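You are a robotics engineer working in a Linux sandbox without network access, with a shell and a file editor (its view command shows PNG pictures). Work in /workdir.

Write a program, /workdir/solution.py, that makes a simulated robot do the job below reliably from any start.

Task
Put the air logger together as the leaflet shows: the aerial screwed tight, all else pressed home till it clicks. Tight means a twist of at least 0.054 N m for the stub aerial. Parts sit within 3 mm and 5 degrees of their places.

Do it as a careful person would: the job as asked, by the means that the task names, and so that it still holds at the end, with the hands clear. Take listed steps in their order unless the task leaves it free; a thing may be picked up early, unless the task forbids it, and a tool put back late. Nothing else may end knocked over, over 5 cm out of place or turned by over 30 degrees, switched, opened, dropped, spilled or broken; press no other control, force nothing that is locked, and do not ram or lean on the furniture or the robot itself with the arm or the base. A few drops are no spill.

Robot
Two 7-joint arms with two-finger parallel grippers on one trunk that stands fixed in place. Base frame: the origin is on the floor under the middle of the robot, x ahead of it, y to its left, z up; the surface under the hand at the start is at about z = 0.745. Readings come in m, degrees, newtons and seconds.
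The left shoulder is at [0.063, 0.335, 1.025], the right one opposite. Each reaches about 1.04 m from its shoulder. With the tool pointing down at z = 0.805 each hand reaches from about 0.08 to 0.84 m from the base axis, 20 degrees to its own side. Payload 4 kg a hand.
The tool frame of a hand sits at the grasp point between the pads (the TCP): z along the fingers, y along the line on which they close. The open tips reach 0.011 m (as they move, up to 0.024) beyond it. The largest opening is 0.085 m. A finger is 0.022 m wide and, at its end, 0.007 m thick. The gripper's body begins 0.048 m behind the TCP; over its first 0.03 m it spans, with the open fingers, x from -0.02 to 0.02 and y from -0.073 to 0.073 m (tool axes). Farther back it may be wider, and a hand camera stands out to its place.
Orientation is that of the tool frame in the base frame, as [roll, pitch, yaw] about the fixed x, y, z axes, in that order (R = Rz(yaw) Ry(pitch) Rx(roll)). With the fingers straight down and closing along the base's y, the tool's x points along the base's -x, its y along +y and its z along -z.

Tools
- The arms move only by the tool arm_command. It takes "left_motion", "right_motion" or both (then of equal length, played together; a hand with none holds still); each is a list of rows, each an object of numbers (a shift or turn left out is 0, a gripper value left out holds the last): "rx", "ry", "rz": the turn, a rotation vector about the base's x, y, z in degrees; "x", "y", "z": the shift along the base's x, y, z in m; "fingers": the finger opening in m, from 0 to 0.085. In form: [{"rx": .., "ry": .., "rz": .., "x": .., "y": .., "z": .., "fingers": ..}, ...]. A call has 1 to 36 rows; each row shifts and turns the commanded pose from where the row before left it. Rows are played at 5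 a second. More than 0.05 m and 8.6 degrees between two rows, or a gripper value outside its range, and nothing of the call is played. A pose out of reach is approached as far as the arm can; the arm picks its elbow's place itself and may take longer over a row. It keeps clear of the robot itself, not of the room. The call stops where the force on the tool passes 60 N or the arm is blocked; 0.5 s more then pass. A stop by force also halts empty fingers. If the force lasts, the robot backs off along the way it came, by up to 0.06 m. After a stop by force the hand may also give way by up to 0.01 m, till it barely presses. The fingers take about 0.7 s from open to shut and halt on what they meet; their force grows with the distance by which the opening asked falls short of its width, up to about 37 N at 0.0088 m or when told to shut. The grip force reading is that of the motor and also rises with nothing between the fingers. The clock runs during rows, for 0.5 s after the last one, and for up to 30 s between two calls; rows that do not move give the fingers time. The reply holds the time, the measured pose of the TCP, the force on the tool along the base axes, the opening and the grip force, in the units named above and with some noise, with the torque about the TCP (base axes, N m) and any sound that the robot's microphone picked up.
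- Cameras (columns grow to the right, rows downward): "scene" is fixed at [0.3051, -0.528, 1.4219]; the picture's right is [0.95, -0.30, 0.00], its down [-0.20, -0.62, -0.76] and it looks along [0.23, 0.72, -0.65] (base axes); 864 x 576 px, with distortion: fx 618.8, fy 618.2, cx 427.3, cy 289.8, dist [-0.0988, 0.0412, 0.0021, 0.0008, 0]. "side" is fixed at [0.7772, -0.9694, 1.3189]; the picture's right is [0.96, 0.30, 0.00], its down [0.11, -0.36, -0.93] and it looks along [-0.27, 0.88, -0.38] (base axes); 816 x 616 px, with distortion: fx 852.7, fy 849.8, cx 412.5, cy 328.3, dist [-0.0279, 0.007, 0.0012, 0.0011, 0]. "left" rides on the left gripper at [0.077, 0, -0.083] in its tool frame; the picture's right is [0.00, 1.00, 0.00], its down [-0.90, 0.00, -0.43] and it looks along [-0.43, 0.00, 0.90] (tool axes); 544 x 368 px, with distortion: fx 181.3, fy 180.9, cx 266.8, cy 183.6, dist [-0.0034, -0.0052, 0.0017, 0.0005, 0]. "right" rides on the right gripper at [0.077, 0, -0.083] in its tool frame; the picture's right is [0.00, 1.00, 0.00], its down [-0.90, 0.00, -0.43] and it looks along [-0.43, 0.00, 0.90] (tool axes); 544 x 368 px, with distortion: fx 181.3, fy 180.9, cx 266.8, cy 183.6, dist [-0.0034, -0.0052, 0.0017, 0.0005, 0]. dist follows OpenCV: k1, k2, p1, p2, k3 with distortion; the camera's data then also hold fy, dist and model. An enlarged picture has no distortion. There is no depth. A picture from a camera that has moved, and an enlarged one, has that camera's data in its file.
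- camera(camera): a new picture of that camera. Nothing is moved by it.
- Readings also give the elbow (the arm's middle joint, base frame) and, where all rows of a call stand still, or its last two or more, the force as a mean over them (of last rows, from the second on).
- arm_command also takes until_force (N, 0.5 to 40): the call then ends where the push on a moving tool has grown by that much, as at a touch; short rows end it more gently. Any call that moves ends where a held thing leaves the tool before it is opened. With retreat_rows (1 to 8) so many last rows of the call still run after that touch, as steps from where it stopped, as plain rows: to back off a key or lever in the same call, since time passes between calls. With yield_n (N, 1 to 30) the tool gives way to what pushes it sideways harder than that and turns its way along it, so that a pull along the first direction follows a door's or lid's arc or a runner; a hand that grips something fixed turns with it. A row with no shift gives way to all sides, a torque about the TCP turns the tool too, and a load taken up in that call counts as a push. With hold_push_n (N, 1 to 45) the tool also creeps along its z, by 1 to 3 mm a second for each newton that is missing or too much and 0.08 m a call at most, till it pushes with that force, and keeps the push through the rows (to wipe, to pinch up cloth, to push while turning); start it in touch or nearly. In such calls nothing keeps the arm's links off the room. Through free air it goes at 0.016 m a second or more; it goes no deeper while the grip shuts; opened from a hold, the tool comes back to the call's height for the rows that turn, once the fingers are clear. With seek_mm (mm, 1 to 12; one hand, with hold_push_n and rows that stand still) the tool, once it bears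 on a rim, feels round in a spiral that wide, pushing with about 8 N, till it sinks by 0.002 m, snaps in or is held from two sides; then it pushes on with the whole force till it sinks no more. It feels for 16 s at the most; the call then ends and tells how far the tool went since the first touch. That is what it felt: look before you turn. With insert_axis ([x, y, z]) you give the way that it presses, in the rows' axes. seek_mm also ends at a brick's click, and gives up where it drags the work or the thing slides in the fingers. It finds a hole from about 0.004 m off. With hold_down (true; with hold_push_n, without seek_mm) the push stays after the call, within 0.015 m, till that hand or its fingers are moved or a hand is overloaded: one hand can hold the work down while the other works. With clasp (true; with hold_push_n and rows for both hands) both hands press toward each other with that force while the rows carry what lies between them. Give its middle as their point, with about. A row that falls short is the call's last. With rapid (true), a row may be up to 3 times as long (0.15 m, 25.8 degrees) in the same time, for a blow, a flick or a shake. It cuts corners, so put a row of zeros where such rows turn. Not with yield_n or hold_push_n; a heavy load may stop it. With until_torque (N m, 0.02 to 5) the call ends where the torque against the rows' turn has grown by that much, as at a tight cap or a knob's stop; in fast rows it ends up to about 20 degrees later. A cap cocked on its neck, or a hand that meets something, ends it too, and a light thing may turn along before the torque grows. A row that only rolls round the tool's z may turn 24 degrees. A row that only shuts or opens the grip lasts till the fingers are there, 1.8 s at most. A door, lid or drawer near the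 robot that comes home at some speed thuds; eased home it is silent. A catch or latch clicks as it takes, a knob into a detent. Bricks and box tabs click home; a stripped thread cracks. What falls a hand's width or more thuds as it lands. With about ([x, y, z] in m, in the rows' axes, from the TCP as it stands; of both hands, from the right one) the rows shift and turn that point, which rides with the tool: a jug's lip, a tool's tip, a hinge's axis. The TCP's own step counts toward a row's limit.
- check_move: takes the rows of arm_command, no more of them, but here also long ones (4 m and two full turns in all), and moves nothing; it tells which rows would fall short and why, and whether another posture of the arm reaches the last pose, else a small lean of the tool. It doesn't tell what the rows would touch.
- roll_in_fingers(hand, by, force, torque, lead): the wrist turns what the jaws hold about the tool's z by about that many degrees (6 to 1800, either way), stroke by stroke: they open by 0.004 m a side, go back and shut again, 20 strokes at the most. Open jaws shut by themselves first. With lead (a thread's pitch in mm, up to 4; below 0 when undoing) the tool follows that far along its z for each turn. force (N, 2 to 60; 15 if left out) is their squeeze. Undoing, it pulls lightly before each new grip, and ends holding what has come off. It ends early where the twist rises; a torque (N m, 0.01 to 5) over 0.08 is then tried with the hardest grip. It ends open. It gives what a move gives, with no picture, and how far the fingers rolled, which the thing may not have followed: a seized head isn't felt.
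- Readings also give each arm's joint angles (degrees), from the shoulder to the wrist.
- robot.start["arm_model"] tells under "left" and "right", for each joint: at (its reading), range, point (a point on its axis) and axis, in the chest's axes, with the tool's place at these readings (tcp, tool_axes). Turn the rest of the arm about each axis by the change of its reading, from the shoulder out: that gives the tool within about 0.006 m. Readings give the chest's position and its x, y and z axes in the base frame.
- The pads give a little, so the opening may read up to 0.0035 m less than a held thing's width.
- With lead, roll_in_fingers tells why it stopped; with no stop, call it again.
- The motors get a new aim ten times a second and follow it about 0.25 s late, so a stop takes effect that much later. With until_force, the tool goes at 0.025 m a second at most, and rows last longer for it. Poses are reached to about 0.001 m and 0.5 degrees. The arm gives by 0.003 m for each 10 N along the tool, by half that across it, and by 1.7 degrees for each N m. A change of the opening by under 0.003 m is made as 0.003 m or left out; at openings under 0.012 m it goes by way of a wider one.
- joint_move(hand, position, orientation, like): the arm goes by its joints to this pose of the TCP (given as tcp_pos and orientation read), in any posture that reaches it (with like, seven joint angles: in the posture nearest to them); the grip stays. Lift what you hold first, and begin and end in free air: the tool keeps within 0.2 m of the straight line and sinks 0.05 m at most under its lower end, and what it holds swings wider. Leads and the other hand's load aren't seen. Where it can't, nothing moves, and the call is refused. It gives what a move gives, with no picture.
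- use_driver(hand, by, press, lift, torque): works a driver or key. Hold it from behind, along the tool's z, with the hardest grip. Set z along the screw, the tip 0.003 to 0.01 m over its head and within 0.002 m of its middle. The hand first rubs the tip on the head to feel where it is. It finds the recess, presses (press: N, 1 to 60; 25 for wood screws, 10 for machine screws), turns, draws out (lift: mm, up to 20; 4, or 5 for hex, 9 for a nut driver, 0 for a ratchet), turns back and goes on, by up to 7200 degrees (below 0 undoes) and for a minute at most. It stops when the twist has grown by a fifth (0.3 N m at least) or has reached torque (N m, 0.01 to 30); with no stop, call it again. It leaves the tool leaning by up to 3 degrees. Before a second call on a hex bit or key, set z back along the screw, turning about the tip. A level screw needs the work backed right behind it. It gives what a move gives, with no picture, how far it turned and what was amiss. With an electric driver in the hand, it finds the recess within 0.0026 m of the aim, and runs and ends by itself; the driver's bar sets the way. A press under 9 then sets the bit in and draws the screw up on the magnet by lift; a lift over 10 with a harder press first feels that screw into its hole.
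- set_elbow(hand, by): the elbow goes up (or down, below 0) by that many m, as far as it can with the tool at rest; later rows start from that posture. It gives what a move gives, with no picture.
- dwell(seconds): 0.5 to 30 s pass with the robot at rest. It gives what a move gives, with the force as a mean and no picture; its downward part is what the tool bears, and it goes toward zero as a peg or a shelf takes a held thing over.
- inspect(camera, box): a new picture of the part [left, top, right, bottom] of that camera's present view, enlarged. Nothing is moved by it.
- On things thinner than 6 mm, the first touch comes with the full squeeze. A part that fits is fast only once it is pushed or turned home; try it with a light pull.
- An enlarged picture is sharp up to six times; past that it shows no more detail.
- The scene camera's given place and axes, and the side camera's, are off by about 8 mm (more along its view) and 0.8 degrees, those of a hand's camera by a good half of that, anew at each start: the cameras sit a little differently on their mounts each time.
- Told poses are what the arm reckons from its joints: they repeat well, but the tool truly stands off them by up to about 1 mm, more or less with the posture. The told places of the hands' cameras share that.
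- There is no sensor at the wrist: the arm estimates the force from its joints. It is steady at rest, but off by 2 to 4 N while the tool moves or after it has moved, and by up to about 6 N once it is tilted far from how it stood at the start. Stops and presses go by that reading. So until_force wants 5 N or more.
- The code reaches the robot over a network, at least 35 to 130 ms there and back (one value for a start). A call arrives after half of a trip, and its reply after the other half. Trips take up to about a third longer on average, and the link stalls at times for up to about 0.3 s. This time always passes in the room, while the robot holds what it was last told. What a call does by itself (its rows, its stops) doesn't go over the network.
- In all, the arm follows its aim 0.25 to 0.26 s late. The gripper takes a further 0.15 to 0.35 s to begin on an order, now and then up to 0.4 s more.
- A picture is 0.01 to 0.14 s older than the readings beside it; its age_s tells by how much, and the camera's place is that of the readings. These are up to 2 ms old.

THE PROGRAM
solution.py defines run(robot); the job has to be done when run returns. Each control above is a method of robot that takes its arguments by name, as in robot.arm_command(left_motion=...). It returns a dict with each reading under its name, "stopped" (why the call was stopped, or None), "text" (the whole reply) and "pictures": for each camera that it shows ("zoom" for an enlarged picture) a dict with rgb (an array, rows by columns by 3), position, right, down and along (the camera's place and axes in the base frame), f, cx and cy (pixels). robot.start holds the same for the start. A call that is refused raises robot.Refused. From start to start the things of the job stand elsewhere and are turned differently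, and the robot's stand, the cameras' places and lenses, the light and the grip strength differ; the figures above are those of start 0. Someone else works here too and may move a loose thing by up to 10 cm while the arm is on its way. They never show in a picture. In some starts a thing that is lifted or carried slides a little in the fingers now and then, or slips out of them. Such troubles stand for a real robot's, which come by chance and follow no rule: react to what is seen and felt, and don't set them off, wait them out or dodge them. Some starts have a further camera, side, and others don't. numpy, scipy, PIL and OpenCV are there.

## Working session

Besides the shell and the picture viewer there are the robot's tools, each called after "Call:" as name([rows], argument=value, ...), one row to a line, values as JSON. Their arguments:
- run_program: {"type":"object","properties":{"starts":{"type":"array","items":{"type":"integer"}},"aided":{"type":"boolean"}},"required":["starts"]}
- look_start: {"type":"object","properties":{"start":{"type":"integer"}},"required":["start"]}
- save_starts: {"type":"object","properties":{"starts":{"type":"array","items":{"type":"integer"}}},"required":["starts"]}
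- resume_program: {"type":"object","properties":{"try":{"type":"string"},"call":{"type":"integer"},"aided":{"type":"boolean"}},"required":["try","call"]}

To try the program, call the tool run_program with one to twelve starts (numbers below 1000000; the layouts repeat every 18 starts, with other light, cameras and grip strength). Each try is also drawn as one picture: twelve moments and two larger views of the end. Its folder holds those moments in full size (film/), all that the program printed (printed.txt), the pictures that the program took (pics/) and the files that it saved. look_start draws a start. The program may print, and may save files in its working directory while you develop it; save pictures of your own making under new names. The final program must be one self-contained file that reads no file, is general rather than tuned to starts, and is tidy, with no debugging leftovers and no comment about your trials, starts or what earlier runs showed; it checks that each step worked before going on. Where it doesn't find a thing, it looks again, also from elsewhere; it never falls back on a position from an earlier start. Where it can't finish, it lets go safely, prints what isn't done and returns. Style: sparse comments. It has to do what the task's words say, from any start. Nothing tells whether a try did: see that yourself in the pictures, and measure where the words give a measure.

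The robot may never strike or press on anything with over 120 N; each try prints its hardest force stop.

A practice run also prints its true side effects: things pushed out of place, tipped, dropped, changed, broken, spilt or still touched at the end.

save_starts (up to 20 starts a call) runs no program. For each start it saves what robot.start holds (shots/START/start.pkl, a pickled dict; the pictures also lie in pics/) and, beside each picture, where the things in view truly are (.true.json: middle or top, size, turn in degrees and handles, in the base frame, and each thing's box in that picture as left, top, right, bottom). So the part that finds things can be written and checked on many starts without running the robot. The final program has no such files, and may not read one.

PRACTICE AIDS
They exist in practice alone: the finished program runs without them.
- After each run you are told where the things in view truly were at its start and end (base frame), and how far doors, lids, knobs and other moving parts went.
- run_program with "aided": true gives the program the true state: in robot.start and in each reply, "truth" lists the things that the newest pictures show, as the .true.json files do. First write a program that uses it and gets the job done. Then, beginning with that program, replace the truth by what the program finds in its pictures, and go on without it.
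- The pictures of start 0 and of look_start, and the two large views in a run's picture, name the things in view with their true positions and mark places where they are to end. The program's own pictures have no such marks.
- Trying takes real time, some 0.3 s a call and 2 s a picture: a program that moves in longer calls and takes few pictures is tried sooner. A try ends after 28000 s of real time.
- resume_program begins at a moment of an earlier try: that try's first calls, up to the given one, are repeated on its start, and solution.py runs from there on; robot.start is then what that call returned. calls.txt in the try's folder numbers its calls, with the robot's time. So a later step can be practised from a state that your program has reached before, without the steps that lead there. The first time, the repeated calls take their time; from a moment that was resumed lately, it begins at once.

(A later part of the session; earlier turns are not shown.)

```bash
cd /workdir; cat src/c_fit.py src/d_arm.py
```

```text
# ---------------------------------------------------------------- fitting shapes to pictures

class View:
    """An enlarged picture, its camera's pose and the things that block it."""

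    def __init__(self, picture, camera, blockers=()):
        self.rgb = cv2.GaussianBlur(picture["rgb"].astype(np.float32), (0, 0), 0.9)
        self.f, self.centre = picture["f"], np.array([picture["cx"], picture["cy"]])
        self.size = np.array(self.rgb.shape[1::-1])
        self.camera, self.blockers = camera, list(blockers)
        grain = np.median(abs(self.rgb[:, 2:] - self.rgb[:, :-2])) / 2
        self.floor = 0.6 + 3.0 * grain

    def project(self, points):
        local = apply(inverse(self.camera), points)
        depth = np.maximum(local[..., 2:], 1e-3)
        return local[..., :2] / depth * self.f + self.centre, local

    def within(self, pixels, margin=0):
        return ((pixels >= margin) & (pixels <= self.size - 1 - margin)).all(axis=-1)

    def sample(self, image, pixels):
        pixels = np.clip(pixels, -1e4, 1e4).astype(np.float32)
        return cv2.remap(image, pixels[..., 0], pixels[..., 1], cv2.INTER_LINEAR,
                         borderMode=cv2.BORDER_REPLICATE)

    def scale(self, point):
        """Millimetres per pixel at a point."""
        return max(self.project(point)[1][2], 30.0) / self.f

    def blocked(self, points, margin=1.0):
        hidden = np.zeros(len(points), bool)
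        for shape, T in self.blockers:
            back = inverse(T)
            hidden |= shape.hides(apply(back, points), apply(back, self.camera[:3, 3]), margin)
        return hidden

    def outline(self, shape, T, spacing=5.0):
        """Visible edge points in the room, their inward picture normals, tints and pieces."""
        step = spacing * self.scale(apply(T, shape.middle))
        points, along, tints, piece = shape.outline(apply(inverse(T), self.camera[:3, 3]), step)
        points, along = apply(T, points), along @ T[:3, :3].T
        pixels = self.project(points)[0]
        tangent = self.project(points + 0.1 * along)[0] - pixels
        normals = tangent[:, ::-1] * [1, -1] / (np.linalg.norm(tangent, axis=1)[:, None] + 1e-9)
        keep = self.within(pixels, 3)
        keep[keep] = ~self.blocked(points[keep])
        return points[keep], normals[keep], tints[keep], piece[keep]

    def edges(self, pixels, normals, tints, reach):
        """Offsets and strengths of the edge peaks along each normal."""
        steps = np.arange(-reach - 2, reach + 3)
        colour = self.sample(self.rgb, pixels[:, None] + steps[:, None] * normals[:, None])
        change = (colour[:, 2:] - colour[:, :-2]) / 2
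        signal = np.where(tints.any(axis=1)[:, None], np.einsum("nsc,nc->ns", change, tints),
                          np.linalg.norm(change, axis=2) / 1.7)
        before, here, after = signal[:, :-2], signal[:, 1:-1], signal[:, 2:]
        peak = (here > before) & (here >= after) & (here > self.floor)
        shift = (after - before) / (2 * np.maximum(2 * here - before - after, 1e-6))
        return steps[2:-2] + np.where(peak, shift, 0.0), np.where(peak, here, 0.0)


@dataclass
class Fit:
    T: np.ndarray
    score: float
    spread: np.ndarray = None


FREE = 1e3
RESTING = (FREE, FREE, 0.005, 0.005, 0.005, 5.0)


def refine(shape, views, T, sigma=RESTING, frame=None, reaches=(3.0, 1.5, 0.7, 0.4)):
    """Moves a shape onto its edges. `sigma` is how far it may go in `frame`, per axis."""
    if frame is None:
        frame = pose(*apply(T, shape.middle))
    rest, prior = inverse(frame) @ T, np.diag(1 / np.square(sigma))
    shift, score = np.zeros(6), 0.0
    for reach in reaches:
        moved, pivot = frame @ pose(*shift) @ rest, frame @ pose(*shift[:3])
        seen = [edge_rows(shape, view, moved, pivot, reach) for view in views]
        seen = [rows for rows in seen if rows is not None]
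        if not seen:
            return Fit(T, 0.0)
        step = np.zeros(6)
        for narrowing in (1.0, 0.7, 0.5, 0.35, 0.25):
            normal, pull, hits = prior.copy(), -prior @ shift, []
            for slopes, offsets, strengths, span, floor in seen:
                width = max(span * narrowing, 0.8)
                gaps = offsets - (slopes @ step)[:, None]
                best = np.argmax(np.sqrt(strengths) / (1 + (gaps / width) ** 2), axis=1)
                pick = np.arange(len(best)), best
                weight = strengths[pick] / (strengths[pick] + 3 * floor)
                weight /= (1 + (gaps[pick] / width) ** 2) ** 2
                weight *= 250 / max(len(best), 40)
                normal += slopes.T @ (slopes * weight[:, None])
                pull += slopes.T @ (weight * offsets[pick])
                hits.append(((abs(gaps) < 1.2) & (strengths > 1.5 * floor)).any(axis=1))
            step = np.linalg.solve(normal + 1e-3 * np.eye(6), pull)
        shift += step
        hits = np.concatenate(hits)
        score = hits.sum() / max(len(hits), 25)
    return Fit(frame @ pose(*shift) @ rest, float(score), np.linalg.inv(normal))


def edge_rows(shape, view, T, frame, reach):
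    points, normals, tints, _ = view.outline(shape, T)
    if len(points) < 6:
        return None
    pixels, local = view.project(points)
    span = int(np.clip(reach / view.scale(points.mean(axis=0)), 2, 40))
    offsets, strengths = view.edges(pixels, normals, tints, span)
    slope = np.c_[normals, -(normals * local[:, :2]).sum(axis=1) / local[:, 2]]
    slope = slope * view.f / local[:, 2:] @ view.camera[:3, :3].T @ frame[:3, :3]
    lever = np.radians(apply(inverse(frame), points))
    return np.c_[slope, np.cross(lever, slope)], offsets, strengths, span, view.floor


def search(shape, view, poses, radius, step, keep=4):
    """Slides each trial pose over the bench and returns the best matching ones."""
    cell = step / view.scale(apply(poses[0], shape.middle))
    shrink = min(1.0, 1.5 / cell)
    small = cv2.resize(view.rgb, None, fx=shrink, fy=shrink, interpolation=cv2.INTER_AREA)
    small = cv2.GaussianBlur(small, (0, 0), max(0.6 * cell * shrink, 0.5))
    dy, dx = np.gradient(small, axis=(0, 1))
    ticks = np.arange(-int(radius / step), int(radius / step) + 1) * step
    shifts = np.array([(x, y, 0.0) for x in ticks for y in ticks if math.hypot(x, y) <= radius])
    fields, found = {}, []
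    for T in poses:
        length = 2 * np.pi * shape.radius / view.scale(apply(T, shape.middle))
        points, normals, tints, _ = view.outline(shape, T, max(3.0, length / 70))
        if len(points) < 12:
            continue
        pixels = view.project(points[:, None] + shifts)[0]
        inside, pixels = view.within(pixels), (pixels + 0.5) * shrink - 0.5
        total = np.zeros(len(shifts))
        for tint in np.unique(tints, axis=0):
            if tuple(tint) not in fields:
                fields[tuple(tint)] = edge_field(dx, dy, tint, 1.5 + view.floor)
            rows = (tints == tint).all(axis=1)
            nx, ny = normals[rows].T
            want = np.c_[nx, ny] if tint.any() else np.c_[nx * nx - ny * ny, 2 * nx * ny]
            match = np.einsum("nsc,nc->ns", view.sample(fields[tuple(tint)], pixels[rows]), want)
            total += (np.maximum(match, 0) ** 2 * inside[rows]).sum(axis=0)
        for _ in range(math.ceil(keep / len(poses))):
            best = int(np.argmax(total))
            found.append(Fit(pose(*shifts[best]) @ T, total[best] / len(points)))
            total[np.linalg.norm(shifts - shifts[best], axis=1) < 2.5 * step] = 0
    return sorted(found, key=lambda fit: -fit.score)[:keep]


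def edge_field(dx, dy, tint, floor):
    """Edge directions, of unit length where the edge is strong; doubled angles if untinted."""
    if tint.any():
        field = np.dstack([dx @ tint, dy @ tint])
        return (field / np.hypot(np.linalg.norm(field, axis=2), floor)[..., None]).astype(np.float32)
    field = np.dstack([(dx * dx - dy * dy).mean(axis=2), (2 * dx * dy).mean(axis=2)])
    return (field / ((dx * dx + dy * dy).mean(axis=2) + floor ** 2)[..., None]).astype(np.float32)
# ---------------------------------------------------------------- one arm

class Trouble(Exception):
    """A step went wrong and may be tried again."""


class Slipped(Trouble):
    pass


def camera_pose(picture):
    axes = np.array([picture["right"], picture["down"], picture["along"]]).T
    return placed(picture["position"], Rotation.from_matrix(axes))


class Arm:
    LINK_RADIUS = 50.0
    LEAST_BEND = 25.0
    SWINGS = (20, 35, 5, 50, -10, 65)

    def __init__(self, robot, hand):
        self.robot, self.hand, self.side = robot, hand, 1 if hand == "left" else -1
        start, model = robot.start, robot.start["arm_model"][hand]
        chest = placed(start["chest position"], Rotation.from_matrix(np.array(start["chest axes"]).T))
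        self.zero, self.range = np.array(model["at"]), np.array(model["range"])
        self.points = apply(chest, 1000 * np.array(model["point"]))
        self.axes = np.array(model["axis"]) @ chest[:3, :3].T
        self.home = chest @ placed(model["tcp"], Rotation.from_matrix(np.array(model["tool_axes"]).T))
        self.shoulder, self.wrist = self.points[1], apply(inverse(self.home), self.points[5])
        self.stretch = norm(self.chain([0, 0, 0, self.LEAST_BEND, 0, 0, 0])[1][5] - self.shoulder)
        self.read(start)
        self.aim = self.tool
        self.lens = start["pictures"][hand]
        self.mount = inverse(self.tool) @ camera_pose(self.lens)
        self.correction, self.calibrated = np.eye(4), False
        self.held, self.hold, self.heard = None, None, ""

    def read(self, reply):
        angles = Rotation.from_euler("xyz", reply[self.hand + "_orientation"], degrees=True)
        self.tool = placed(reply[self.hand + "_tcp_pos"], angles)
        self.joints = np.array(reply[self.hand + "_joint angles"])
        self.opening = 1000 * reply[self.hand + "_opening"]

    def call(self, control, **arguments):
        """Returns why the call stopped early, if it did."""
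        try:
            reply = getattr(self.robot, control)(**arguments)
        except self.robot.Refused as refusal:
            raise Trouble(f"the robot refused a move ({refusal})") from None
        self.read(reply)
        self.heard += " " + str(reply.get("heard") or "")
        if reply["stopped"]:
            self.aim = self.tool
            if "left the tool" in reply["stopped"]:
                self.held = None
                raise Slipped("it slipped out of the fingers")
        return reply["stopped"]

    def play(self, rows, **options):
        for first in range(0, len(rows), 36):
            stopped = self.call("arm_command", **{self.hand + "_motion": rows[first:first + 36]},
                                **options)
            if stopped:
                return stopped
        return None

    def move(self, goal, step=25.0, opening=None, rest=1, **options):
        """Goes straight to a pose; returns why it stopped early, if it did."""
        shift = goal[:3, 3] - self.aim[:3, 3]
        spin = twist(goal @ inverse(self.aim))[3:]
        count = max(1, math.ceil(norm(shift) / step), math.ceil(norm(spin) / 7))
        row = dict(zip(("x", "y", "z", "rx", "ry", "rz"), (np.r_[shift / 1000, spin] / count).tolist()))
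        if opening is not None:
            row["fingers"] = min(opening, 85) / 1000
        start, self.aim = self.aim, goal
        stopped = self.play([row] * count + [{}] * rest, **options)
        if stopped and "row's line" in stopped:
            along = shift / norm(shift)
            self.aim = pose(*along * (along @ (self.tool - start)[:3, 3])) @ start
        return stopped

    def go(self, goal, **options):
        if self.move(goal, **options):
            raise Trouble("the hand met something")

    def fingers(self, opening):
        self.play([{"fingers": min(opening, 85) / 1000}])

    def settle(self, goal):
        """Goes to a pose and trims away what the joints leave of the sideways error."""
        self.go(goal, step=12)
        for _ in range(3):
            error = (goal - self.tool)[:2, 3]
            if norm(error) < 0.35:
                break
            self.go(pose(*0.8 * np.clip(error, -1, 1)) @ self.aim)

    def lower(self, depth, force, step=3.0):
        """Goes straight down; True if the push grew by that force on the way."""
        return bool(self.move(pose(z=-depth) @ self.aim, step, until_force=force))

    def burden(self):
        return [(self.held.shape, self.tool @ self.hold)] if self.held else []

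    def at(self, T):
        return norm(twist(inverse(self.tool) @ self.drawn_in(T))) < 5

    # ---- postures

    def chain(self, joints):
        """The tool's pose and each joint's point and axis."""
        T, points, axes = np.eye(4), [], []
        for point, axis, angle in zip(self.points, self.axes, np.asarray(joints) - self.zero):
            points.append(apply(T, point))
            axes.append(T[:3, :3] @ axis)
            link = pose(0, 0, 0, *axis * angle)
            link[:3, 3] = point - link[:3, :3] @ point
            T = T @ link
        return T @ self.home, np.array(points), np.array(axes)

    def solve(self, goal, swing):
        """Joint angles for a pose, with the elbow swung out of its upright plane."""
        outward = heading(apply(goal, self.wrist) - self.shoulder)
        joints = np.array([-outward, 35, swing, 90, 0, 55, wrap(outward - heading(goal[:, 0]))])
        for _ in range(40):
            T, points, axes = self.chain(joints)
            error = np.r_[goal[:3, 3] - T[:3, 3], 5 * twist(goal @ inverse(T))[3:]]
            if norm(error) < 0.2:
                return wrap(joints)
            slopes = np.c_[np.radians(np.cross(axes, T[:3, 3] - points)), 5 * axes].T
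            slopes[:, 2] = 0
            step = np.linalg.solve(slopes.T @ slopes + 0.01 * np.eye(7), slopes.T @ error)
            joints = joints + step * min(1.0, 15 / abs(step).max())
        return None

    def postures(self, goal, now, play):
        """Postures for a pose that keep the shoulder's winding and leave the joints some play."""
        for swing in self.SWINGS:
            joints = self.solve(goal, self.side * swing)
            if joints is None:
                continue
            mirrored = wrap(joints * [1, -1, 1, 1, 1, 1, 1] + [180, 0, 180, 0, 0, 0, 0])
            for option in (joints, mirrored):
                spare = np.minimum(option - self.range[:, 0], self.range[:, 1] - option)
                change = option - now
                if spare[:6].min() > 6 and spare[6] > play and abs(change[0] + change[2]) < 150 \
                        and max(abs(change[0]), abs(change[2])) < 150:
                    yield option

    def short_by(self, T):
        return norm(apply(T, self.wrist) - self.shoulder) - self.stretch

    def drawn_in(self, T):
        """The nearest pose at that height that is in reach."""
        outward = np.r_[T[:2, 3] - self.shoulder[:2], 0]
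        while self.short_by(T) > 0:
            T = pose(*-3 * outward / norm(outward)) @ T
        return T

    def bulk(self, T):
        """Corner points of the hand and its load."""
        points = hand_shape(round(self.opening)).points
        if self.held:
            points = np.vstack([points, apply(self.hold, self.held.shape.points)])
        return apply(T, points)

    def overstep(self, start, end, room):
        """How far a move by joints leaves the free room."""
        worst, lowest = [], []
        for share in np.linspace(0, 1, 15):
            T, points, _ = self.chain(start + share * (end - start))
            links = abs(points[2:, 1]).max() + self.LINK_RADIUS - room.side
            worst.append(max(room.overstep(self.bulk(T)), links, 0.0))
            lowest.append(self.bulk(T)[:, 2].min())
        sinks = min(room.top, lowest[0], lowest[-1]) - min(lowest)
        return max(max(worst) - worst[0], worst[-1], sinks)

    def travel(self, goal, room, play=12):
        """Goes by joints, by way of the room's middle if the direct way swings too wide."""
        if self.at(goal):
            return
        goal, routes = self.drawn_in(goal), []
        leaving, arriving = (self.drawn_in(room.inward(T)) for T in (self.tool, goal))
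        for stops in ([goal], [leaving, goal], [arriving, goal], [leaving, arriving, goal]):
            legs, now = [], self.joints
            for T in stops:
                best = None
                for joints in self.postures(T, now, play if T is goal else 3):
                    over = self.overstep(now, joints, room)
                    if best is None or over < best[0] - 2:
                        best = over, T, joints
                    if over < 1:
                        break
                if best is None:
                    break
                legs.append(best)
                now = best[2]
            else:
                routes.append((max(leg[0] for leg in legs) + 2 * len(legs), legs))
                if routes[-1][0] < 1 + 2 * len(legs):
                    break
        if not routes:
            raise Trouble("no posture reaches there")
        for _, T, joints in min(routes, key=lambda route: route[0])[1]:
            angles = Rotation.from_matrix(T[:3, :3]).as_euler("xyz", degrees=True)
            if self.call("joint_move", hand=self.hand, position=(T[:3, 3] / 1000).tolist(),
                         orientation=angles.tolist(), like=joints.tolist()):
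                raise Trouble("the arm met something")
            self.aim = T

    # ---- the hand's camera

    def look(self, points=None, others=()):
        """An enlarged picture that holds these points, or the whole view."""
        height, width = self.lens["rgb"].shape[:2]
        size = np.array([width, height])
        middle, share = size / 2, 1.0
        if points is not None:
            local = apply(inverse(self.tool @ self.mount @ self.correction), points)
            pixels = local[:, :2] / np.maximum(local[:, 2:], 10) * self.lens["f"]
            pixels = np.clip(pixels + [self.lens["cx"], self.lens["cy"]], 0, size)
            middle = (pixels.min(axis=0) + pixels.max(axis=0)) / 2
            share = np.clip((np.ptp(pixels, axis=0) / size).max(), 1 / 5.9, 1.0)
        half = size * share / 2
        middle = np.clip(middle, half, size - half)
        box = np.r_[middle - half, middle + half].round().astype(int).tolist()
        picture = self.robot.inspect(camera=self.hand, box=box)["pictures"]["zoom"]
        self.tool = camera_pose(picture) @ inverse(self.mount)
        hand = hand_shape(round(self.opening), palm=False), self.tool
        return View(picture, camera_pose(picture) @ self.correction, [hand, *others])


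@dataclass
class Room:
    """The space that is taken to be free: over the things, and little farther out than they are."""
    side: float = 465.0
    far: float = 560.0
    top: float = TABLE + 95

    def overstep(self, points):
        ahead = points[:, 0] - 0.6 * (points[:, 2] - TABLE)
        return max(abs(points[:, 1]).max() - self.side, ahead.max() - self.far)

    def inward(self, T):
        x, y, z = T[:3, 3]
        limit = self.side - 150
        return pose(min(x, self.far - 40) - x, np.clip(y, -limit, limit) - y,
                    max(z, TABLE + 190) - z) @ T
```

```bash
cd /workdir; cat src/e_find.py src/f_bench.py
```

```text
# ---------------------------------------------------------------- finding things on the bench

CELL = 2.0
GRID = level(np.mgrid[120:880:CELL, -340:600:CELL].reshape(2, -1).T, TABLE + 12).reshape(380, -1, 3)


class Chart:
    """A whole picture laid flat on the bench, its colours taken relative to the bench's."""

    def __init__(self, view):
        pixels, local = view.project(GRID)
        rgb = view.sample(view.rgb, pixels)
        coarse = GRID[::4, ::4]
        hidden = view.blocked(coarse.reshape(-1, 3), 3).reshape(coarse.shape[:2]).astype(np.uint8)
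        hidden = cv2.resize(hidden, GRID.shape[1::-1], interpolation=cv2.INTER_NEAREST)
        self.seen = view.within(pixels) & (local[..., 2] > 0) & (hidden == 0)
        bench = cv2.medianBlur(rgb.astype(np.uint8), 75)
        red, green, blue = np.log((rgb + 10) / (bench + 10.0)).transpose(2, 0, 1)
        self.light = (red + green + blue) / 3
        a, b = (red - blue) / 2 ** 0.5, (2 * green - red - blue) / 6 ** 0.5
        self.hue, self.vivid = np.degrees(np.arctan2(b, a)), np.hypot(a, b)

    def coloured(self, hue, spread, full):
        return np.minimum(self.vivid / full, 1) * np.exp(-(wrap(self.hue - hue) / spread) ** 2)

    def plain(self, full):
        return np.clip(self.light / full - 2 * self.vivid, 0, 1)

    def likeness(self, part):
        if part is GAS:
            blurred = cv2.GaussianBlur(self.light, (0, 0), 4)
            speckled = np.minimum(abs(self.light - blurred) / 0.15, 1)
            return 0.3 * speckled * (self.vivid < 0.3) + self.coloured(-14, 16, 0.2)
        if part in (COVER, HOLDER):
            return self.plain(0.3)
        if part in (KNOB, AERIAL):
            return self.plain(-0.7)
        return self.coloured(*{BASE: (122, 25, 0.25), BATTERY: (22, 14, 0.9), DUST: (180, 14, 0.5),
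                               DISPLAY: (-36, 18, 0.3), CAP: (151, 14, 0.45)}[part])


def stencil(length, width, yaw):
    """Mean inside a footprint, less the mean of a band round it."""
    half = int((length / 2 + 22) / CELL)
    x, y = (np.mgrid[-half:half + 1, -half:half + 1].T @ turn([0, 0, yaw])[:2, :2]).T * CELL
    outside = np.maximum(abs(x) - length / 2, abs(y) - width / 2)
    inner, band = outside < 0, (outside > 6) & (outside < 18)
    return (inner / inner.sum() - 1.5 * band / band.sum()).astype(np.float32)


def candidates(shape, colours, charts, taken, count):
    """Spots and turns where the colours of these parts show in several charts, the best first."""
    length, width = sorted((shape.high - shape.low)[:2], reverse=True)
    yaws = np.arange(0, 180, 10) if length > 2 * width else [0]
    maps = [(np.max([chart.likeness(part) for part in colours], axis=0) * chart.seen)
            .astype(np.float32) for chart in charts]
    seen = np.array([chart.seen for chart in charts])
    scores = []
    for yaw in yaws:
        kernel = stencil(length, width, yaw)
        logs = np.log(np.maximum([cv2.filter2D(m, -1, kernel) for m in maps], 0) + 0.02)
        scores.append(np.exp((logs * seen).sum(axis=0) / np.maximum(seen.sum(axis=0), 1)) - 0.02)
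    best = np.max(scores, axis=0) * np.minimum(seen.sum(axis=0) / 2, 1) ** 3
    for other, T in taken:
        local = apply(inverse(T), GRID)
        best[((local > other.low - 6) & (local < other.high + 6))[..., :2].all(axis=2)] = 0
    found = []
    for _ in range(count):
        cell = np.unravel_index(np.argmax(best), best.shape)
        if best[cell] < 0.02:
            break
        found.append((GRID[cell][:2], yaws[np.argmax([score[cell] for score in scores])], best[cell]))
        best[np.linalg.norm(GRID - GRID[cell], axis=2) < max(width * 0.7, 20)] = 0
    return found


def match(shape, view, guess, yaws, radius, sigma):
    """The best fit within a radius of a guess, turned by one of these angles."""
    middle = apply(guess, shape.middle)
    trials = [pose(*middle, rz=yaw) @ pose(*-middle) @ guess for yaw in yaws]
    fits = [refine(shape, [view], found.T, sigma) for found in search(shape, view, trials, radius, 1.5)]
    return max(fits, key=lambda fit: fit.score, default=Fit(guess, 0.0))


def turns(shape, period, within=180):
    """Trial turns, finer for larger things."""
    step = min(10.0, 200 / shape.radius)
    half = min(period / 2, within)
    return np.arange(-half, half + 0.1, step) if period else [0.0]
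# ---------------------------------------------------------------- knowing where things are

HOVER = TABLE + 150
LOOKOUTS = [(380, 250), (570, 250), (570, 0), (380, 0)]
SURE, LIKELY = 0.68, 0.55
ROUGH = (FREE, FREE, 2.0, 0.3, 0.3, 5.0)


def around(shape, T, margin):
    low, high = shape.low - [margin, margin, 0], shape.high + [margin, margin, 0]
    return apply(T, block(*zip(low, high)))


class Bench:
    """The arms, and what their cameras have shown of the things on the bench."""

    def __init__(self, robot):
        self.arms = [Arm(robot, "left"), Arm(robot, "right")]
        self.arm, self.room = None, Room()
        self.spots, self.fitted, self.ground = {}, (), []

    def shape(self, part):
        return logger(self.fitted) if part is BASE else part.shape

    def things(self, but=None):
        return [(self.shape(part), T) for part, T in self.spots.items() if part is not but]

    def note(self, part, T):
        self.spots[part] = T
        points = apply(T, self.shape(part).points)
        self.ground.append(T[:2, 3])
        self.room.far = max(self.room.far, points[:, 0].max() + 30)
        self.room.side = max(self.room.side, abs(points[:, 1]).max() + 45)

    def use(self, arm):
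        """Parks the other arm."""
        if arm is not self.arm:
            for other in self.arms:
                if other is not arm:
                    self.rise(other)
                    other.travel(pointing((240, 390 * other.side, 1060), 0), self.room)
            self.arm = arm

    def rise(self, arm, height=HOVER):
        lift = height - arm.tool[2, 3]
        if lift > 5:
            arm.go(arm.drawn_in(pose(z=lift) @ arm.aim), step=35, rest=0)

    def look(self, part, T, margin, others=()):
        """A picture of a thing, with all else that may hide it."""
        others = [*self.things(but=part), *self.arm.burden(), *others]
        return self.arm.look(around(self.shape(part), T, margin), others)

    def survey(self):
        """Finds all things whose place is not known."""
        for yaw, shift in ((0, 0), (-25, -45), (25, 35)):
            missing = self.missing()
            if not missing:
                return
            self.rise(self.arm)
            lookouts = [pointing((x + shift, y - shift / 2, TABLE + 295), yaw) for x, y in LOOKOUTS]
            charts = []
            for lookout in lookouts:
                self.arm.travel(lookout, self.room)
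                charts.append(Chart(self.arm.look(None, self.arm.burden())))
            for part in missing:
                if part not in self.spots:
                    self.discover(part, charts, lookouts)
                if BASE in self.spots:
                    self.calibrate()
        if self.missing():
            raise Trouble("not found: " + ", ".join(part.name for part in self.missing()))

    def missing(self):
        return [part for part in (BASE, COVER, HOLDER, BATTERY, DUST, CAP, DISPLAY, KNOB, GAS, AERIAL)
                if part not in (*self.spots, *self.fitted, self.arm.held)]

    def discover(self, part, charts, lookouts):
        shape, colours = self.shape(part), [part]
        if part is BASE:
            colours = [COVER] if COVER in self.fitted else [BASE, *self.fitted]
        spots = candidates(shape, colours, charts, self.things(), 4)
        if part is HOLDER:
            shape = PERCHED
        yaws = turns(shape, part.period)
        if part.period == 360:
            yaws = turns(shape, 360, within=12)
            yaws = np.r_[yaws, yaws + 180]
        for xy, yaw, _ in spots:
            guess = pose(*xy, TABLE, rz=yaw)
            for lookout in sorted(lookouts, key=lambda T: self.remoteness(T, xy))[:2]:
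                self.arm.travel(lookout, self.room)
                view = self.arm.look(around(shape, guess, 28), self.things() + self.arm.burden())
                fit = match(shape, view, guess, yaws, 25, RESTING if self.arm.calibrated else ROUGH)
                trace("discover", part.name, xy, round(fit.score, 2), twist(fit.T))
                if fit.score > SURE:
                    self.note(part, fit.T)
                    if part is HOLDER:
                        self.note(AERIAL, fit.T @ pose(z=6))
                    return
                if fit.score < 0.45:
                    break

    def recheck(self, part, radius, others=()):
        """Measures a thing again from where the hand is; forgets it if it has gone."""
        T, shape = self.spots[part], self.shape(part)
        view = self.look(part, T, radius + 4, others)
        fit = refine(shape, [view], T)
        if fit.score < SURE + 0.1 or norm((fit.T - T)[:3, 3]) > 2:
            other = match(shape, view, T, turns(shape, part.period, 12), radius, RESTING)
            fit = max(fit, other, key=lambda fit: fit.score)
        trace("recheck", part.name, round(fit.score, 2), twist(fit.T), twist(inverse(T) @ fit.T)[[0, 1, 5]], dev_true(part, fit.T))
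        if fit.score < LIKELY:
            del self.spots[part]
            raise Trouble(f"the {part.name} is not where it was")
        self.note(part, fit.T)
        return fit.T

    def remoteness(self, lookout, xy):
        here = self.arm.at(lookout)
        return norm(xy - lookout[:2, 3]) - 70 * here

    def calibrate(self):
        """Finds how the camera sits on the hand, from views of the base from four sides."""
        arm, shape = self.arm, self.shape(BASE)
        for _ in range(0 if arm.calibrated else 3):
            middle = self.spots[BASE][:3, 3]
            outward, seen = heading(middle - arm.shoulder), []
            self.rise(arm)
            for yaw, height in ((-120, 215), (-40, 145), (40, 215), (120, 145)):
                arm.travel(pointing((*middle[:2], TABLE + height), outward + yaw), self.room, play=3)
                view = self.look(BASE, self.spots[BASE], 22)
                fit = match(shape, view, self.spots[BASE], [-2, 0, 2], 18, ROUGH)
                fit = refine(shape, [view], fit.T, (FREE, FREE, 8, 1.5, 1.5, 5))
                trace("calib view", round(fit.score, 2), twist(fit.T))
                if fit.score > LIKELY:
                    seen.append((view.camera, fit))
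            if len(seen) < 4:
                continue
            correction, T, misfit = hand_eye(seen, shape.middle)
            trace("calib", twist(correction), twist(T), misfit)
            if misfit < 1.0:
                arm.correction, arm.calibrated = arm.correction @ correction, True
                self.note(BASE, resting(T))
                return
        if not arm.calibrated:
            del self.spots[BASE]
            raise Trouble("the hand's camera could not be calibrated")


def hand_eye(seen, middle):
    """The camera's correction and the thing's pose that agree best with all the views."""
    centre = pose(*middle)
    start = resting(seen[0][1].T)
    slack = np.diag(np.square([0.3, 0.3, 0.4, 0.06, 0.06, 0.1]))
    weights = [np.linalg.inv(np.linalg.cholesky(fit.spread + slack)) for _, fit in seen]

    def gaps(x):
        T = start @ pose(*x[6:]) @ centre
        shown = [camera @ pose(*x[:6]) @ inverse(camera) @ fit.T @ centre for camera, fit in seen]
        return [np.r_[S[:3, 3] - T[:3, 3], twist(S @ inverse(T))[3:]] for S in shown]

    def errors(x):
        priors = x / [6, 6, 6, 0.6, 0.6, 0.6, FREE, FREE, 0.1, 0.05, 0.05, FREE]
        return np.concatenate([priors, *(w @ gap for w, gap in zip(weights, gaps(x)))])

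    x = least_squares(errors, np.zeros(12)).x
    return pose(*x[:6]), start @ pose(*x[6:]), max(norm(gap[:2]) for gap in gaps(x))
```

```bash
cd /workdir; cat src/g_hands.py src/h_job.py; cat dev.py build.py dv.py
```

```text
# ---------------------------------------------------------------- picking up and putting down

GAP = 14.0
STILL = (0.02, 0.3, 0.02, 0.02, 0.02, 0.1)
SUNK = (0.02, 0.3, 5.0, 0.02, 0.02, 0.1)
SWUNG = (3.0, 0.3, 5.0, 0.02, 8.0, 0.1)


def grip_on(part, yaw, lean=0.0):
    """The tool's pose on a standing part."""
    tips = max(part.tips, 2 + 11 * math.sin(math.radians(abs(lean))))
    return pointing((0, 0, tips), yaw, lean) @ pose(z=-fingertip(part.width))


class Hands(Bench):
    def awkwardness(self, arm, T, opening, but, play=12):
        """How badly the hand fits in at a pose; None if the arm can't take it."""
        if arm.short_by(T) > -6 or next(arm.postures(T, arm.joints, play), None) is None:
            return None
        hand, cost = hand_shape(round(opening)), 0.0
        for shape, place in self.things(but):
            if norm((place - T)[:2, 3]) < 160 + shape.radius:
                clearance = hand.distance(apply(inverse(T) @ place, shape.skin)).min()
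                cost += max(0.0, 12 - clearance) ** 2
        return cost + max(0.0, self.room.overstep(apply(T, hand.points)))

    def grasps(self, arm, part, lean=0.0):
        """Costs and turns of the tool on a part for picking it up."""
        T = self.spots[part]
        outward = heading(T[:3, 3] - arm.shoulder)
        for yaw in range(0, 360, min(part.period, 180) or 15):
            tool = T @ grip_on(part, yaw, lean)
            cost = self.awkwardness(arm, tool, part.width + GAP, part)
            if cost is not None:
                yield cost + abs(wrap(heading(tool[:, 0]) - outward)) / 30, yaw

    def pick(self, arm, part, grip, width):
        self.use(arm)
        self.calibrate()
        self.rise(arm)
        standoff = part.shape.high[2] - part.tips + 12
        arm.travel(self.spots[part] @ grip @ pose(z=-max(120, standoff + 40)), self.room)
        arm.go(self.recheck(part, 15) @ grip @ pose(z=-standoff), opening=width + GAP)
        T = self.recheck(part, 6)
        if arm.move(T @ grip, step=5, until_force=12):
            raise Trouble("the fingers met something")
        arm.fingers(0)
        if abs(arm.opening - width) > 2.5:
            arm.fingers(width + GAP)
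            raise Trouble("the grip missed")
        view = self.look(part, T, 6)
        local = inverse(arm.tool) @ T
        centred = arm.tool @ pose(y=-apply(local, part.shape.middle)[1]) @ local
        fit = refine(part.shape, [view], centred)
        arm.held, arm.hold = part, inverse(arm.tool) @ fit.T
        trace("grip", round(fit.score, 2), twist(grip @ arm.hold), dev_true(part, fit.T))
        del self.spots[part]
        arm.go(pose(z=20) @ arm.aim, step=8, rest=0)
        self.rise(arm, arm.tool[2, 3] + self.room.top + 15 - arm.bulk(arm.tool)[:, 2].min())

    def regauge(self):
        """Measures how the part now sits in the fingers."""
        arm, shape = self.arm, self.arm.held.shape
        view = arm.look(around(shape, arm.tool @ arm.hold, 12))
        pads = pose(z=fingertip(round(arm.opening)) - 5)
        frame, hold = arm.tool @ pads, inverse(pads) @ arm.hold
        fits = [(refine(shape, [view], frame @ hold, sigma, frame), bonus)
                for sigma, bonus in ((STILL, 0.12), (SUNK, 0.06), (SWUNG, 0.0))]
        if max(fit.score for fit, _ in fits) < 0.75:
            fits += [(refine(shape, [view], frame @ pose(z=sunk, ry=swung) @ hold, SWUNG, frame), -0.04)
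                     for sunk in (0, 4, 8) for swung in (-20, -10, 0, 10, 20)]
        fit = max(fits, key=lambda pair: pair[0].score + pair[1])[0]
        trace("regauge", *[(round(f.score, 2), twist(inverse(frame) @ f.T @ inverse(hold))[[0, 1, 2, 4]].round(2).tolist()) for f in [f for f, _ in fits[:3]] + [fit]], dev_true(arm.held, fit.T))
        arm.hold = inverse(arm.tool) @ fit.T
        return fit.score

    def free_spots(self, part):
        """Clear places among the things, where both arms reach; the best first."""
        hull = ConvexHull(self.ground)
        spots = GRID[::10, ::10, :2].reshape(-1, 2)
        spots = spots[(spots @ hull.equations[:, :2].T + hull.equations[:, 2]).max(axis=1) < 0]
        points = level(spots, TABLE + 3)
        clear = np.min([shape.distance(apply(inverse(T), points)) for shape, T in self.things()], axis=0)
        reach = np.max([np.linalg.norm(spots - arm.shoulder[:2], axis=1) for arm in self.arms], axis=0)
        cost = np.maximum(part.shape.radius + 55 - clear, 0) + np.maximum(reach - 600, 0)
        return spots[np.argsort(cost + reach / 50)]

    def put_down(self, stance=np.eye(4)):
        """Sets the held part on a clear spot of the bench."""
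        arm, part, options = self.arm, self.arm.held, []
        for rank, xy in enumerate(self.free_spots(part)[:6]):
            for yaw in range(0, 360, 30):
                T = pose(*xy, TABLE, rz=yaw) @ stance
                cost = self.awkwardness(arm, T @ inverse(arm.hold), arm.opening + GAP, None)
                if cost is not None:
                    skin = apply(T, part.shape.skin)
                    clear = min(shape.distance(apply(inverse(place), skin)).min()
                                for shape, place in self.things())
                    options.append((cost + rank + max(0.0, 30 - clear) ** 2, T))
        if not options:
            raise Trouble("no clear spot to put it down")
        T = min(options, key=lambda option: option[0])[1]
        self.rise(arm)
        arm.travel(pose(z=110) @ T @ inverse(arm.hold), self.room)
        arm.go(pose(z=12) @ T @ inverse(arm.hold))
        arm.lower(22, 7)
        self.let_go()
        self.note(part, T)

    def let_go(self, gap=GAP, back=40):
        arm = self.arm
        arm.held = None
        arm.fingers(arm.opening + gap)
        arm.go(arm.aim @ pose(z=-back), step=15)

    def bring_closer(self, part):
        """Moves a part that the fitting arm can't reach, with the hand leaning out if need be."""
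        for lean in (0, 20, 35, 50):
            for arm in self.arms:
                cost, yaw = min(self.grasps(arm, part, lean), default=(None, None))
                if cost is not None:
                    trace("closer", arm.hand, lean, yaw, cost)
                    self.pick(arm, part, grip_on(part, yaw, lean), part.width)
                    return self.put_down()
        raise Trouble("it is out of reach")
# ---------------------------------------------------------------- the job

NUDGES = [(0, 0), (0, 0), (0.8, 0), (-0.8, 0), (0, 0.8), (0, -0.8), (1.4, 0), (-1.4, 0)]
STROKE = 144
THREAD_TURNS, PITCH = 4, 1.0
TWIST = 0.07


class Job(Hands):
    def assemble(self):
        self.use(self.arms[0])
        for part in STEPS:
            for _ in range(8):
                try:
                    self.survey()
                    self.fetch(part)
                    self.fit(part)
                    break
                except Trouble as trouble:
                    print(f"{part.name}: {trouble}")
                    self.recover()
            else:
                return

    def recover(self):
        self.rise(self.arm)

    def seat(self, part):
        return self.spots[BASE] @ pose(*part.seat)

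    def seatings(self, arm, part, yaws=(0, 180)):
        """Costs and turns of the tool on the base for fitting a part; best with the base in view."""
        sweep = (0, STROKE / 2, STROKE) if part is AERIAL else (0,)
        for yaw in range(0, 360, 20) if part is AERIAL else yaws:
            costs = [self.awkwardness(arm, self.seat(part) @ grip_on(part, yaw - turned),
                                      part.width + GAP, BASE) for turned in sweep]
            if part is AERIAL and None not in costs:
                joints = next(arm.postures(self.seat(part) @ grip_on(part, yaw - STROKE), arm.joints, 12))
                costs.append(None if joints[6] - STROKE < arm.range[6, 0] else 0)
            if None not in costs:
                yield max(costs) + 20 * np.sign(part.seat[0]) * math.cos(math.radians(yaw)), yaw

    def fetch(self, part):
        for _ in range(3):
            if self.arm.held is part:
                return
            for arm in sorted(self.arms, key=lambda arm: arm is not self.arm):
                plans = [(cost + later, yaw) for cost, yaw in self.grasps(arm, part) for later, _
                         in self.seatings(arm, part, [yaw])] if part is COVER else \
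                    list(self.grasps(arm, part)) if any(self.seatings(arm, part)) else []
                if plans:
                    trace("plan", arm.hand, min(plans))
                    return self.pick(arm, part, grip_on(part, min(plans)[1]), part.width)
            self.bring_closer(part)
        raise Trouble("no arm reaches both it and its place")

    def over_seat(self, part, yaw, height):
        """The tool's pose that holds the part this high over its seat."""
        grip = inverse(self.arm.hold)
        spin = wrap(yaw - heading(grip[:, 0]))
        if part.period:
            spin = part.period * round(spin / part.period)
        return self.seat(part) @ pose(z=height, rz=spin) @ grip

    def offset(self, part):
        """Where the held part is, seen from its seat."""
        return (inverse(self.seat(part)) @ self.arm.tool @ self.arm.hold)[:3, 3]

    def fit(self, part):
        arm = self.arm
        yaws = [180 * round(heading(inverse(arm.hold)[:, 0]) / 180)] if part is COVER else (0, 180)
        _, yaw = min(self.seatings(arm, part, yaws), default=(None, None))
        if yaw is None:
            self.put_down()
            raise Trouble("its place is out of this hand's reach")
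        above = self.over_seat(part, yaw, max(self.room.top + 15 - TABLE - part.seat[2], 70))
        if part is COVER:
            above = min((above @ pose(y=side) for side in (-85, 85)),
                        key=lambda T: arm.short_by(T) + self.room.overstep(arm.bulk(T)))
        if part is AERIAL:
            arm.travel(above @ pose(rz=STROKE), self.room)
            self.roll(-STROKE)
        else:
            arm.travel(above, self.room)
        self.recheck(BASE, 15)
        self.regauge()
        arm.heard = ""
        self.land(part, yaw)
        if part is AERIAL:
            self.screw(yaw)
        else:
            arm.lower(24, 28, step=2)
            trace("pushed", self.offset(part), arm.heard)
            self.let_go(8)
        self.confirm(part)

    def land(self, part, yaw):
        """Lowers the part till it bears, again and a little aside while it meets a rim."""
        arm = self.arm
        for nudge in NUDGES:
            arm.go(self.over_seat(part, yaw, part.entry + (25 if part is COVER else 7)))
            if part is not COVER:
                self.recheck(BASE, 5)
            self.regauge()
            arm.settle(self.over_seat(part, yaw, part.entry + 2) @ pose(*nudge))
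            trace("before", self.offset(part))
            arm.lower(part.entry + 12, 7)
            trace("touch", self.offset(part))
            if self.offset(part)[2] < part.inside:
                return
        raise Trouble("it does not enter its place")

    def roll(self, angle):
        """Turns the tool quickly about its own axis."""
        arm, count = self.arm, math.ceil(abs(angle) / 24)
        row = dict(zip(("rx", "ry", "rz"), (arm.aim[:3, 2] * angle / count).tolist()))
        arm.aim = arm.aim @ pose(rz=angle)
        if arm.play([row] * count + [{}]):
            raise Trouble("the hand met something")

    def stroke(self, angle):
        """Turns the aerial, pressing so that the logger stays put; when tight, the pads slip."""
        arm = self.arm
        arm.fingers(AERIAL.width - 4.4)
        arm.go(pose(z=-6) @ arm.aim, rest=0)
        arm.go(arm.aim @ pose(rz=angle), rest=0)
        arm.go(pose(z=6) @ arm.aim)
        arm.held = None
        arm.fingers(AERIAL.width + 9)

    def screw(self, yaw):
        arm, turned = self.arm, 0
        while turned < 360 * (THREAD_TURNS + 2):
            if turned > 360 * THREAD_TURNS:
                stopped = arm.call("roll_in_fingers", hand=arm.hand, by=12, force=30, torque=TWIST, lead=PITCH)
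                trace("roll", stopped)
                if stopped and "twist" in stopped:
                    arm.go(self.seat(AERIAL) @ grip_on(AERIAL, yaw - 30))
                    self.stroke(24)
                    arm.go(pose(z=75) @ arm.aim)
                    return
                arm.go(self.seat(AERIAL) @ grip_on(AERIAL, yaw))
            self.stroke(STROKE)
            turned += STROKE
            self.roll(-STROKE)
            height = max(0.0, PITCH * (THREAD_TURNS - turned / 360))
            arm.go(self.seat(AERIAL) @ pose(z=height) @ grip_on(AERIAL, yaw))
            trace("stroke", turned, arm.joints, dev_seat(AERIAL))
        raise Trouble("it does not come tight")

    def confirm(self, part):
        arm = self.arm
        self.recheck(BASE, 8, [(part.shape, self.seat(part))] if part is not COVER else []) if part is not COVER else None
        self.fitted += (part,)
        self.recheck(BASE, 6)
        T = self.seat(part)
        view = arm.look(around(part.shape, T, 6))
        fit = refine(part.shape, [view], T, (0.02, 0.02, 3, 0.02, 0.02, 0.02), T)
        trace("DONE", part.name, arm.heard, round(fit.score, 2), "height", (inverse(T) @ fit.T)[2, 3], dev_seat(part))


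def run(robot):
    job = Job(robot)
    job.assemble()

# ================================================================ DEV
import pickle as _pk, time as _time, sys as _sys, traceback as _tb
np.set_printoptions(precision=2,suppress=True,linewidth=220)
class Dev:
    log=[]; truth={}; n=0; last={}; out=open('trace.txt','w'); notes=[]
_print=print
def trace(*a): _print(*a,file=Dev.out,flush=True)
def print(*a): _print(*a); trace('PRINT',*a)
class Proxy:
    def __init__(s,r):
        s._r=r; s.start=r.start; s.Refused=r.Refused; s._note(r.start)
    def _note(s,r):
        for k,v in r.items():
            if k not in('pictures','text'): Dev.last[k]=v
        for x in r.get('truth') or []: Dev.truth[x['name']]=x
    def __getattr__(s,k):
        f=getattr(s._r,k)
        def g(**a):
            who=[x.name for x in _tb.extract_stack()[:-1] if x.name not in('g','call','play','move','go','run','_run','_run_code','<module>','<genexpr>','<listcomp>','wrapped','__call__')][-3:]
            try: r=f(**a)
            except s.Refused as e:
                print('REFUSED',k,e); raise
            s._note(r); Dev.n+=1
            if k=='inspect':
                p=dict(r['pictures']['zoom']); p['rgb']=cv2.imencode('.jpg',p['rgb'][...,::-1],[cv2.IMWRITE_JPEG_QUALITY,97,cv2.IMWRITE_JPEG_SAMPLING_FACTOR,cv2.IMWRITE_JPEG_SAMPLING_FACTOR_444])[1]
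                Dev.log.append(dict(n=Dev.n,who=who,pic=p,hand=a['camera'],read={k:v for k,v in Dev.last.items() if k.startswith(a['camera'])},truth=dict(Dev.truth),fits=[]))
            else:
                h=a.get('hand') or [x for x in('left','right') if x+'_motion' in a][0] if k!='dwell' else 'left'
                opt={k:v for k,v in a.items() if k not in('hand','position','orientation','like') and not k.endswith('_motion')}
                ex={k:v for k,v in r.items() if v and not k.startswith(("left_","right_","chest","stopped","left joints","right joints")) and k not in('pictures','text','truth','clock')}
                trace(f"  [{Dev.n}] {r['clock']:.0f}s {'/'.join(who[-2:])} {h[0]} {np.array(r[h+'_tcp_pos'])*1000} {r[h+'_orientation']} o={r[h+'_opening']*1000:.1f} F={r[h+'_force']}",opt or '',
                      ('q=%s'%np.round(r[h+'_joint angles']).astype(int)+(' LIKE %s'%np.round(a['like']) if abs(np.array(a['like'])-r[h+'_joint angles']).max()>8 else '')) if k=='joint_move' else '',('STOP '+r['stopped'][:110]) if r['stopped'] else '',ex or '')
            return r
        return g
_View=View
class View(_View):
    def __init__(s,*a,**k):
        _View.__init__(s,*a,**k); s.entry=Dev.log[-1] if Dev.log else None
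        if s.entry is not None: s.entry['camera']=s.camera
_refine=refine
def refine(shape,views,T,*a,**k):
    f=_refine(shape,views,T,*a,**k)
    for v in views:
        if getattr(v,'entry',None) is None: continue
        P,n,t,_=v.outline(shape,f.T)
        if len(P):
            uv=v.project(P)[0]; o,st=v.edges(uv,n,t,3)
            v.entry['fits'].append(dict(uv=uv.astype(np.float16),hit=((abs(o)<1.2)&(st>1.5*v.floor)).any(1),score=f.score,T=f.T,T0=T,size=tuple(shape.high-shape.low)))
    return f
TRUE={BASE:'logger base',BATTERY:'battery pack',DUST:'dust sensor',DISPLAY:'display module',GAS:'gas sensor',COVER:'logger cover',CAP:'inlet cap',KNOB:'menu knob',AERIAL:'stub aerial',HOLDER:'aerial holder'}
def dev_true(part,T):
    t=Dev.truth.get(TRUE[part])
    if not t: return ''
    return 'true-est %s tilt %s'%(np.array(t['centre'])*1000-apply(T,part.shape.middle),t['tilt'])
def dev_seat(part):
    t,b=Dev.truth.get(TRUE[part]),Dev.truth.get('logger base')
    if not t: return ''
    B=pose(*np.array(b['centre'][:2])*1000,TABLE,rz=b['yaw'])
    return 'seat err %s tilt %s'%(apply(inverse(B),np.r_[t['centre'][:2],t['foot_top_z'][0]]*1000)-part.seat,t['tilt'])
_run=run
def run(robot):
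    t=_time.time(); c=_time.process_time()
    try: _run(Proxy(robot))
    except BaseException: _tb.print_exc(file=_sys.stdout)
    print('real',round(_time.time()-t),'cpu',round(_time.process_time()-c),'pictures',len(Dev.log))
    _pk.dump(Dev.log,open('log.pkl','wb'))
import sys,glob
parts=sorted(glob.glob('/workdir/src/[a-z]_*.py'))
src=''.join(open(p).read().rstrip('\n')+'\n\n\n' for p in parts).rstrip('\n')+'\n'
for a in sys.argv[1:]:
    if a.endswith('.py'): src+='\n'+open(a).read()
if 'final' not in sys.argv: src+=open('/workdir/dev.py').read()
open('/workdir/solution.py','w').write(src); compile(src,'solution.py','exec'); print(len(src.splitlines()),'lines')
import sys,glob,pickle,os; sys.path.insert(0,'/workdir')
from tools import montage, load, truth
for f in sorted(glob.glob('/workdir/src/[a-z]_*.py')): exec(compile(open(f).read(),f,'exec'))
np.set_printoptions(precision=2,suppress=True,linewidth=220)
def getlog(d):
    L=pickle.load(open(d+'/log.pkl','rb'))
    for l in L:
        if l['pic']['rgb'].ndim<3: l['pic']['rgb']=cv2.imdecode(l['pic']['rgb'],1)[...,::-1].copy()
    return L
def toolT(l):
    h=l['hand']; return placed(l['read'][h+'_tcp_pos'],Rotation.from_euler('xyz',l['read'][h+'_orientation'],degrees=True))
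def viewof(l,others=()):
    return View(l['pic'],l['camera'],[(hand_shape(round(l['read'][l['hand']+'_opening']*1000),palm=False),toolT(l)),*others])
def bright(im): return (255*(im/225.).clip(0,1)**0.7).astype(np.uint8)
def shown(l,which=-1):
    im=bright(l['pic']['rgb']); last={}
    for f in l['fits']:
        if f['size'] not in last or which==-1 or f['score']>last[f['size']]['score']: last[f['size']]=f
    for f in last.values():
        for (u,v),h in zip(f['uv'].astype(float),f['hit']): cv2.circle(im,(int(round(u)),int(round(v))),1,(0,255,0) if h else (255,0,0),-1)
    t=f"{l['n']} {'/'.join(l['who'][-2:])} "+' '.join('%.2f'%f['score'] for f in last.values())
    cv2.putText(im,t,(3,16),0,0.55,(0,0,0),3); cv2.putText(im,t,(3,16),0,0.55,(255,255,0),1)
    return im
SURVEYS={int(d.split('start')[1]):d for d in glob.glob('/workdir/runs/009_*')+glob.glob('/workdir/runs/010_*')}
NAMES={'logger base':BASE,'battery pack':BATTERY,'dust sensor':DUST,'display module':DISPLAY,'gas sensor':GAS,'logger cover':COVER,'inlet cap':CAP,'menu knob':KNOB,'stub aerial':AERIAL}
if __name__=='__main__':
    L=getlog(glob.glob('/workdir/runs/'+sys.argv[1]+'*')[0]); a=sys.argv[2:]
    want=[]
    for x in a:
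        if '-' in x: p,q=x.split('-'); want+=range(int(p),int(q)+1)
        else: want.append(int(x))
    ims=[shown(l) for l in L if l['n'] in want]; n=len(ims)
    montage(ims,2 if n<=4 else 3 if n<=9 else 4 if n<=16 else 5,'/workdir/pics/m.png',1 if n<=4 else 0.85 if n<=9 else 0.7 if n<=16 else 0.56)
```

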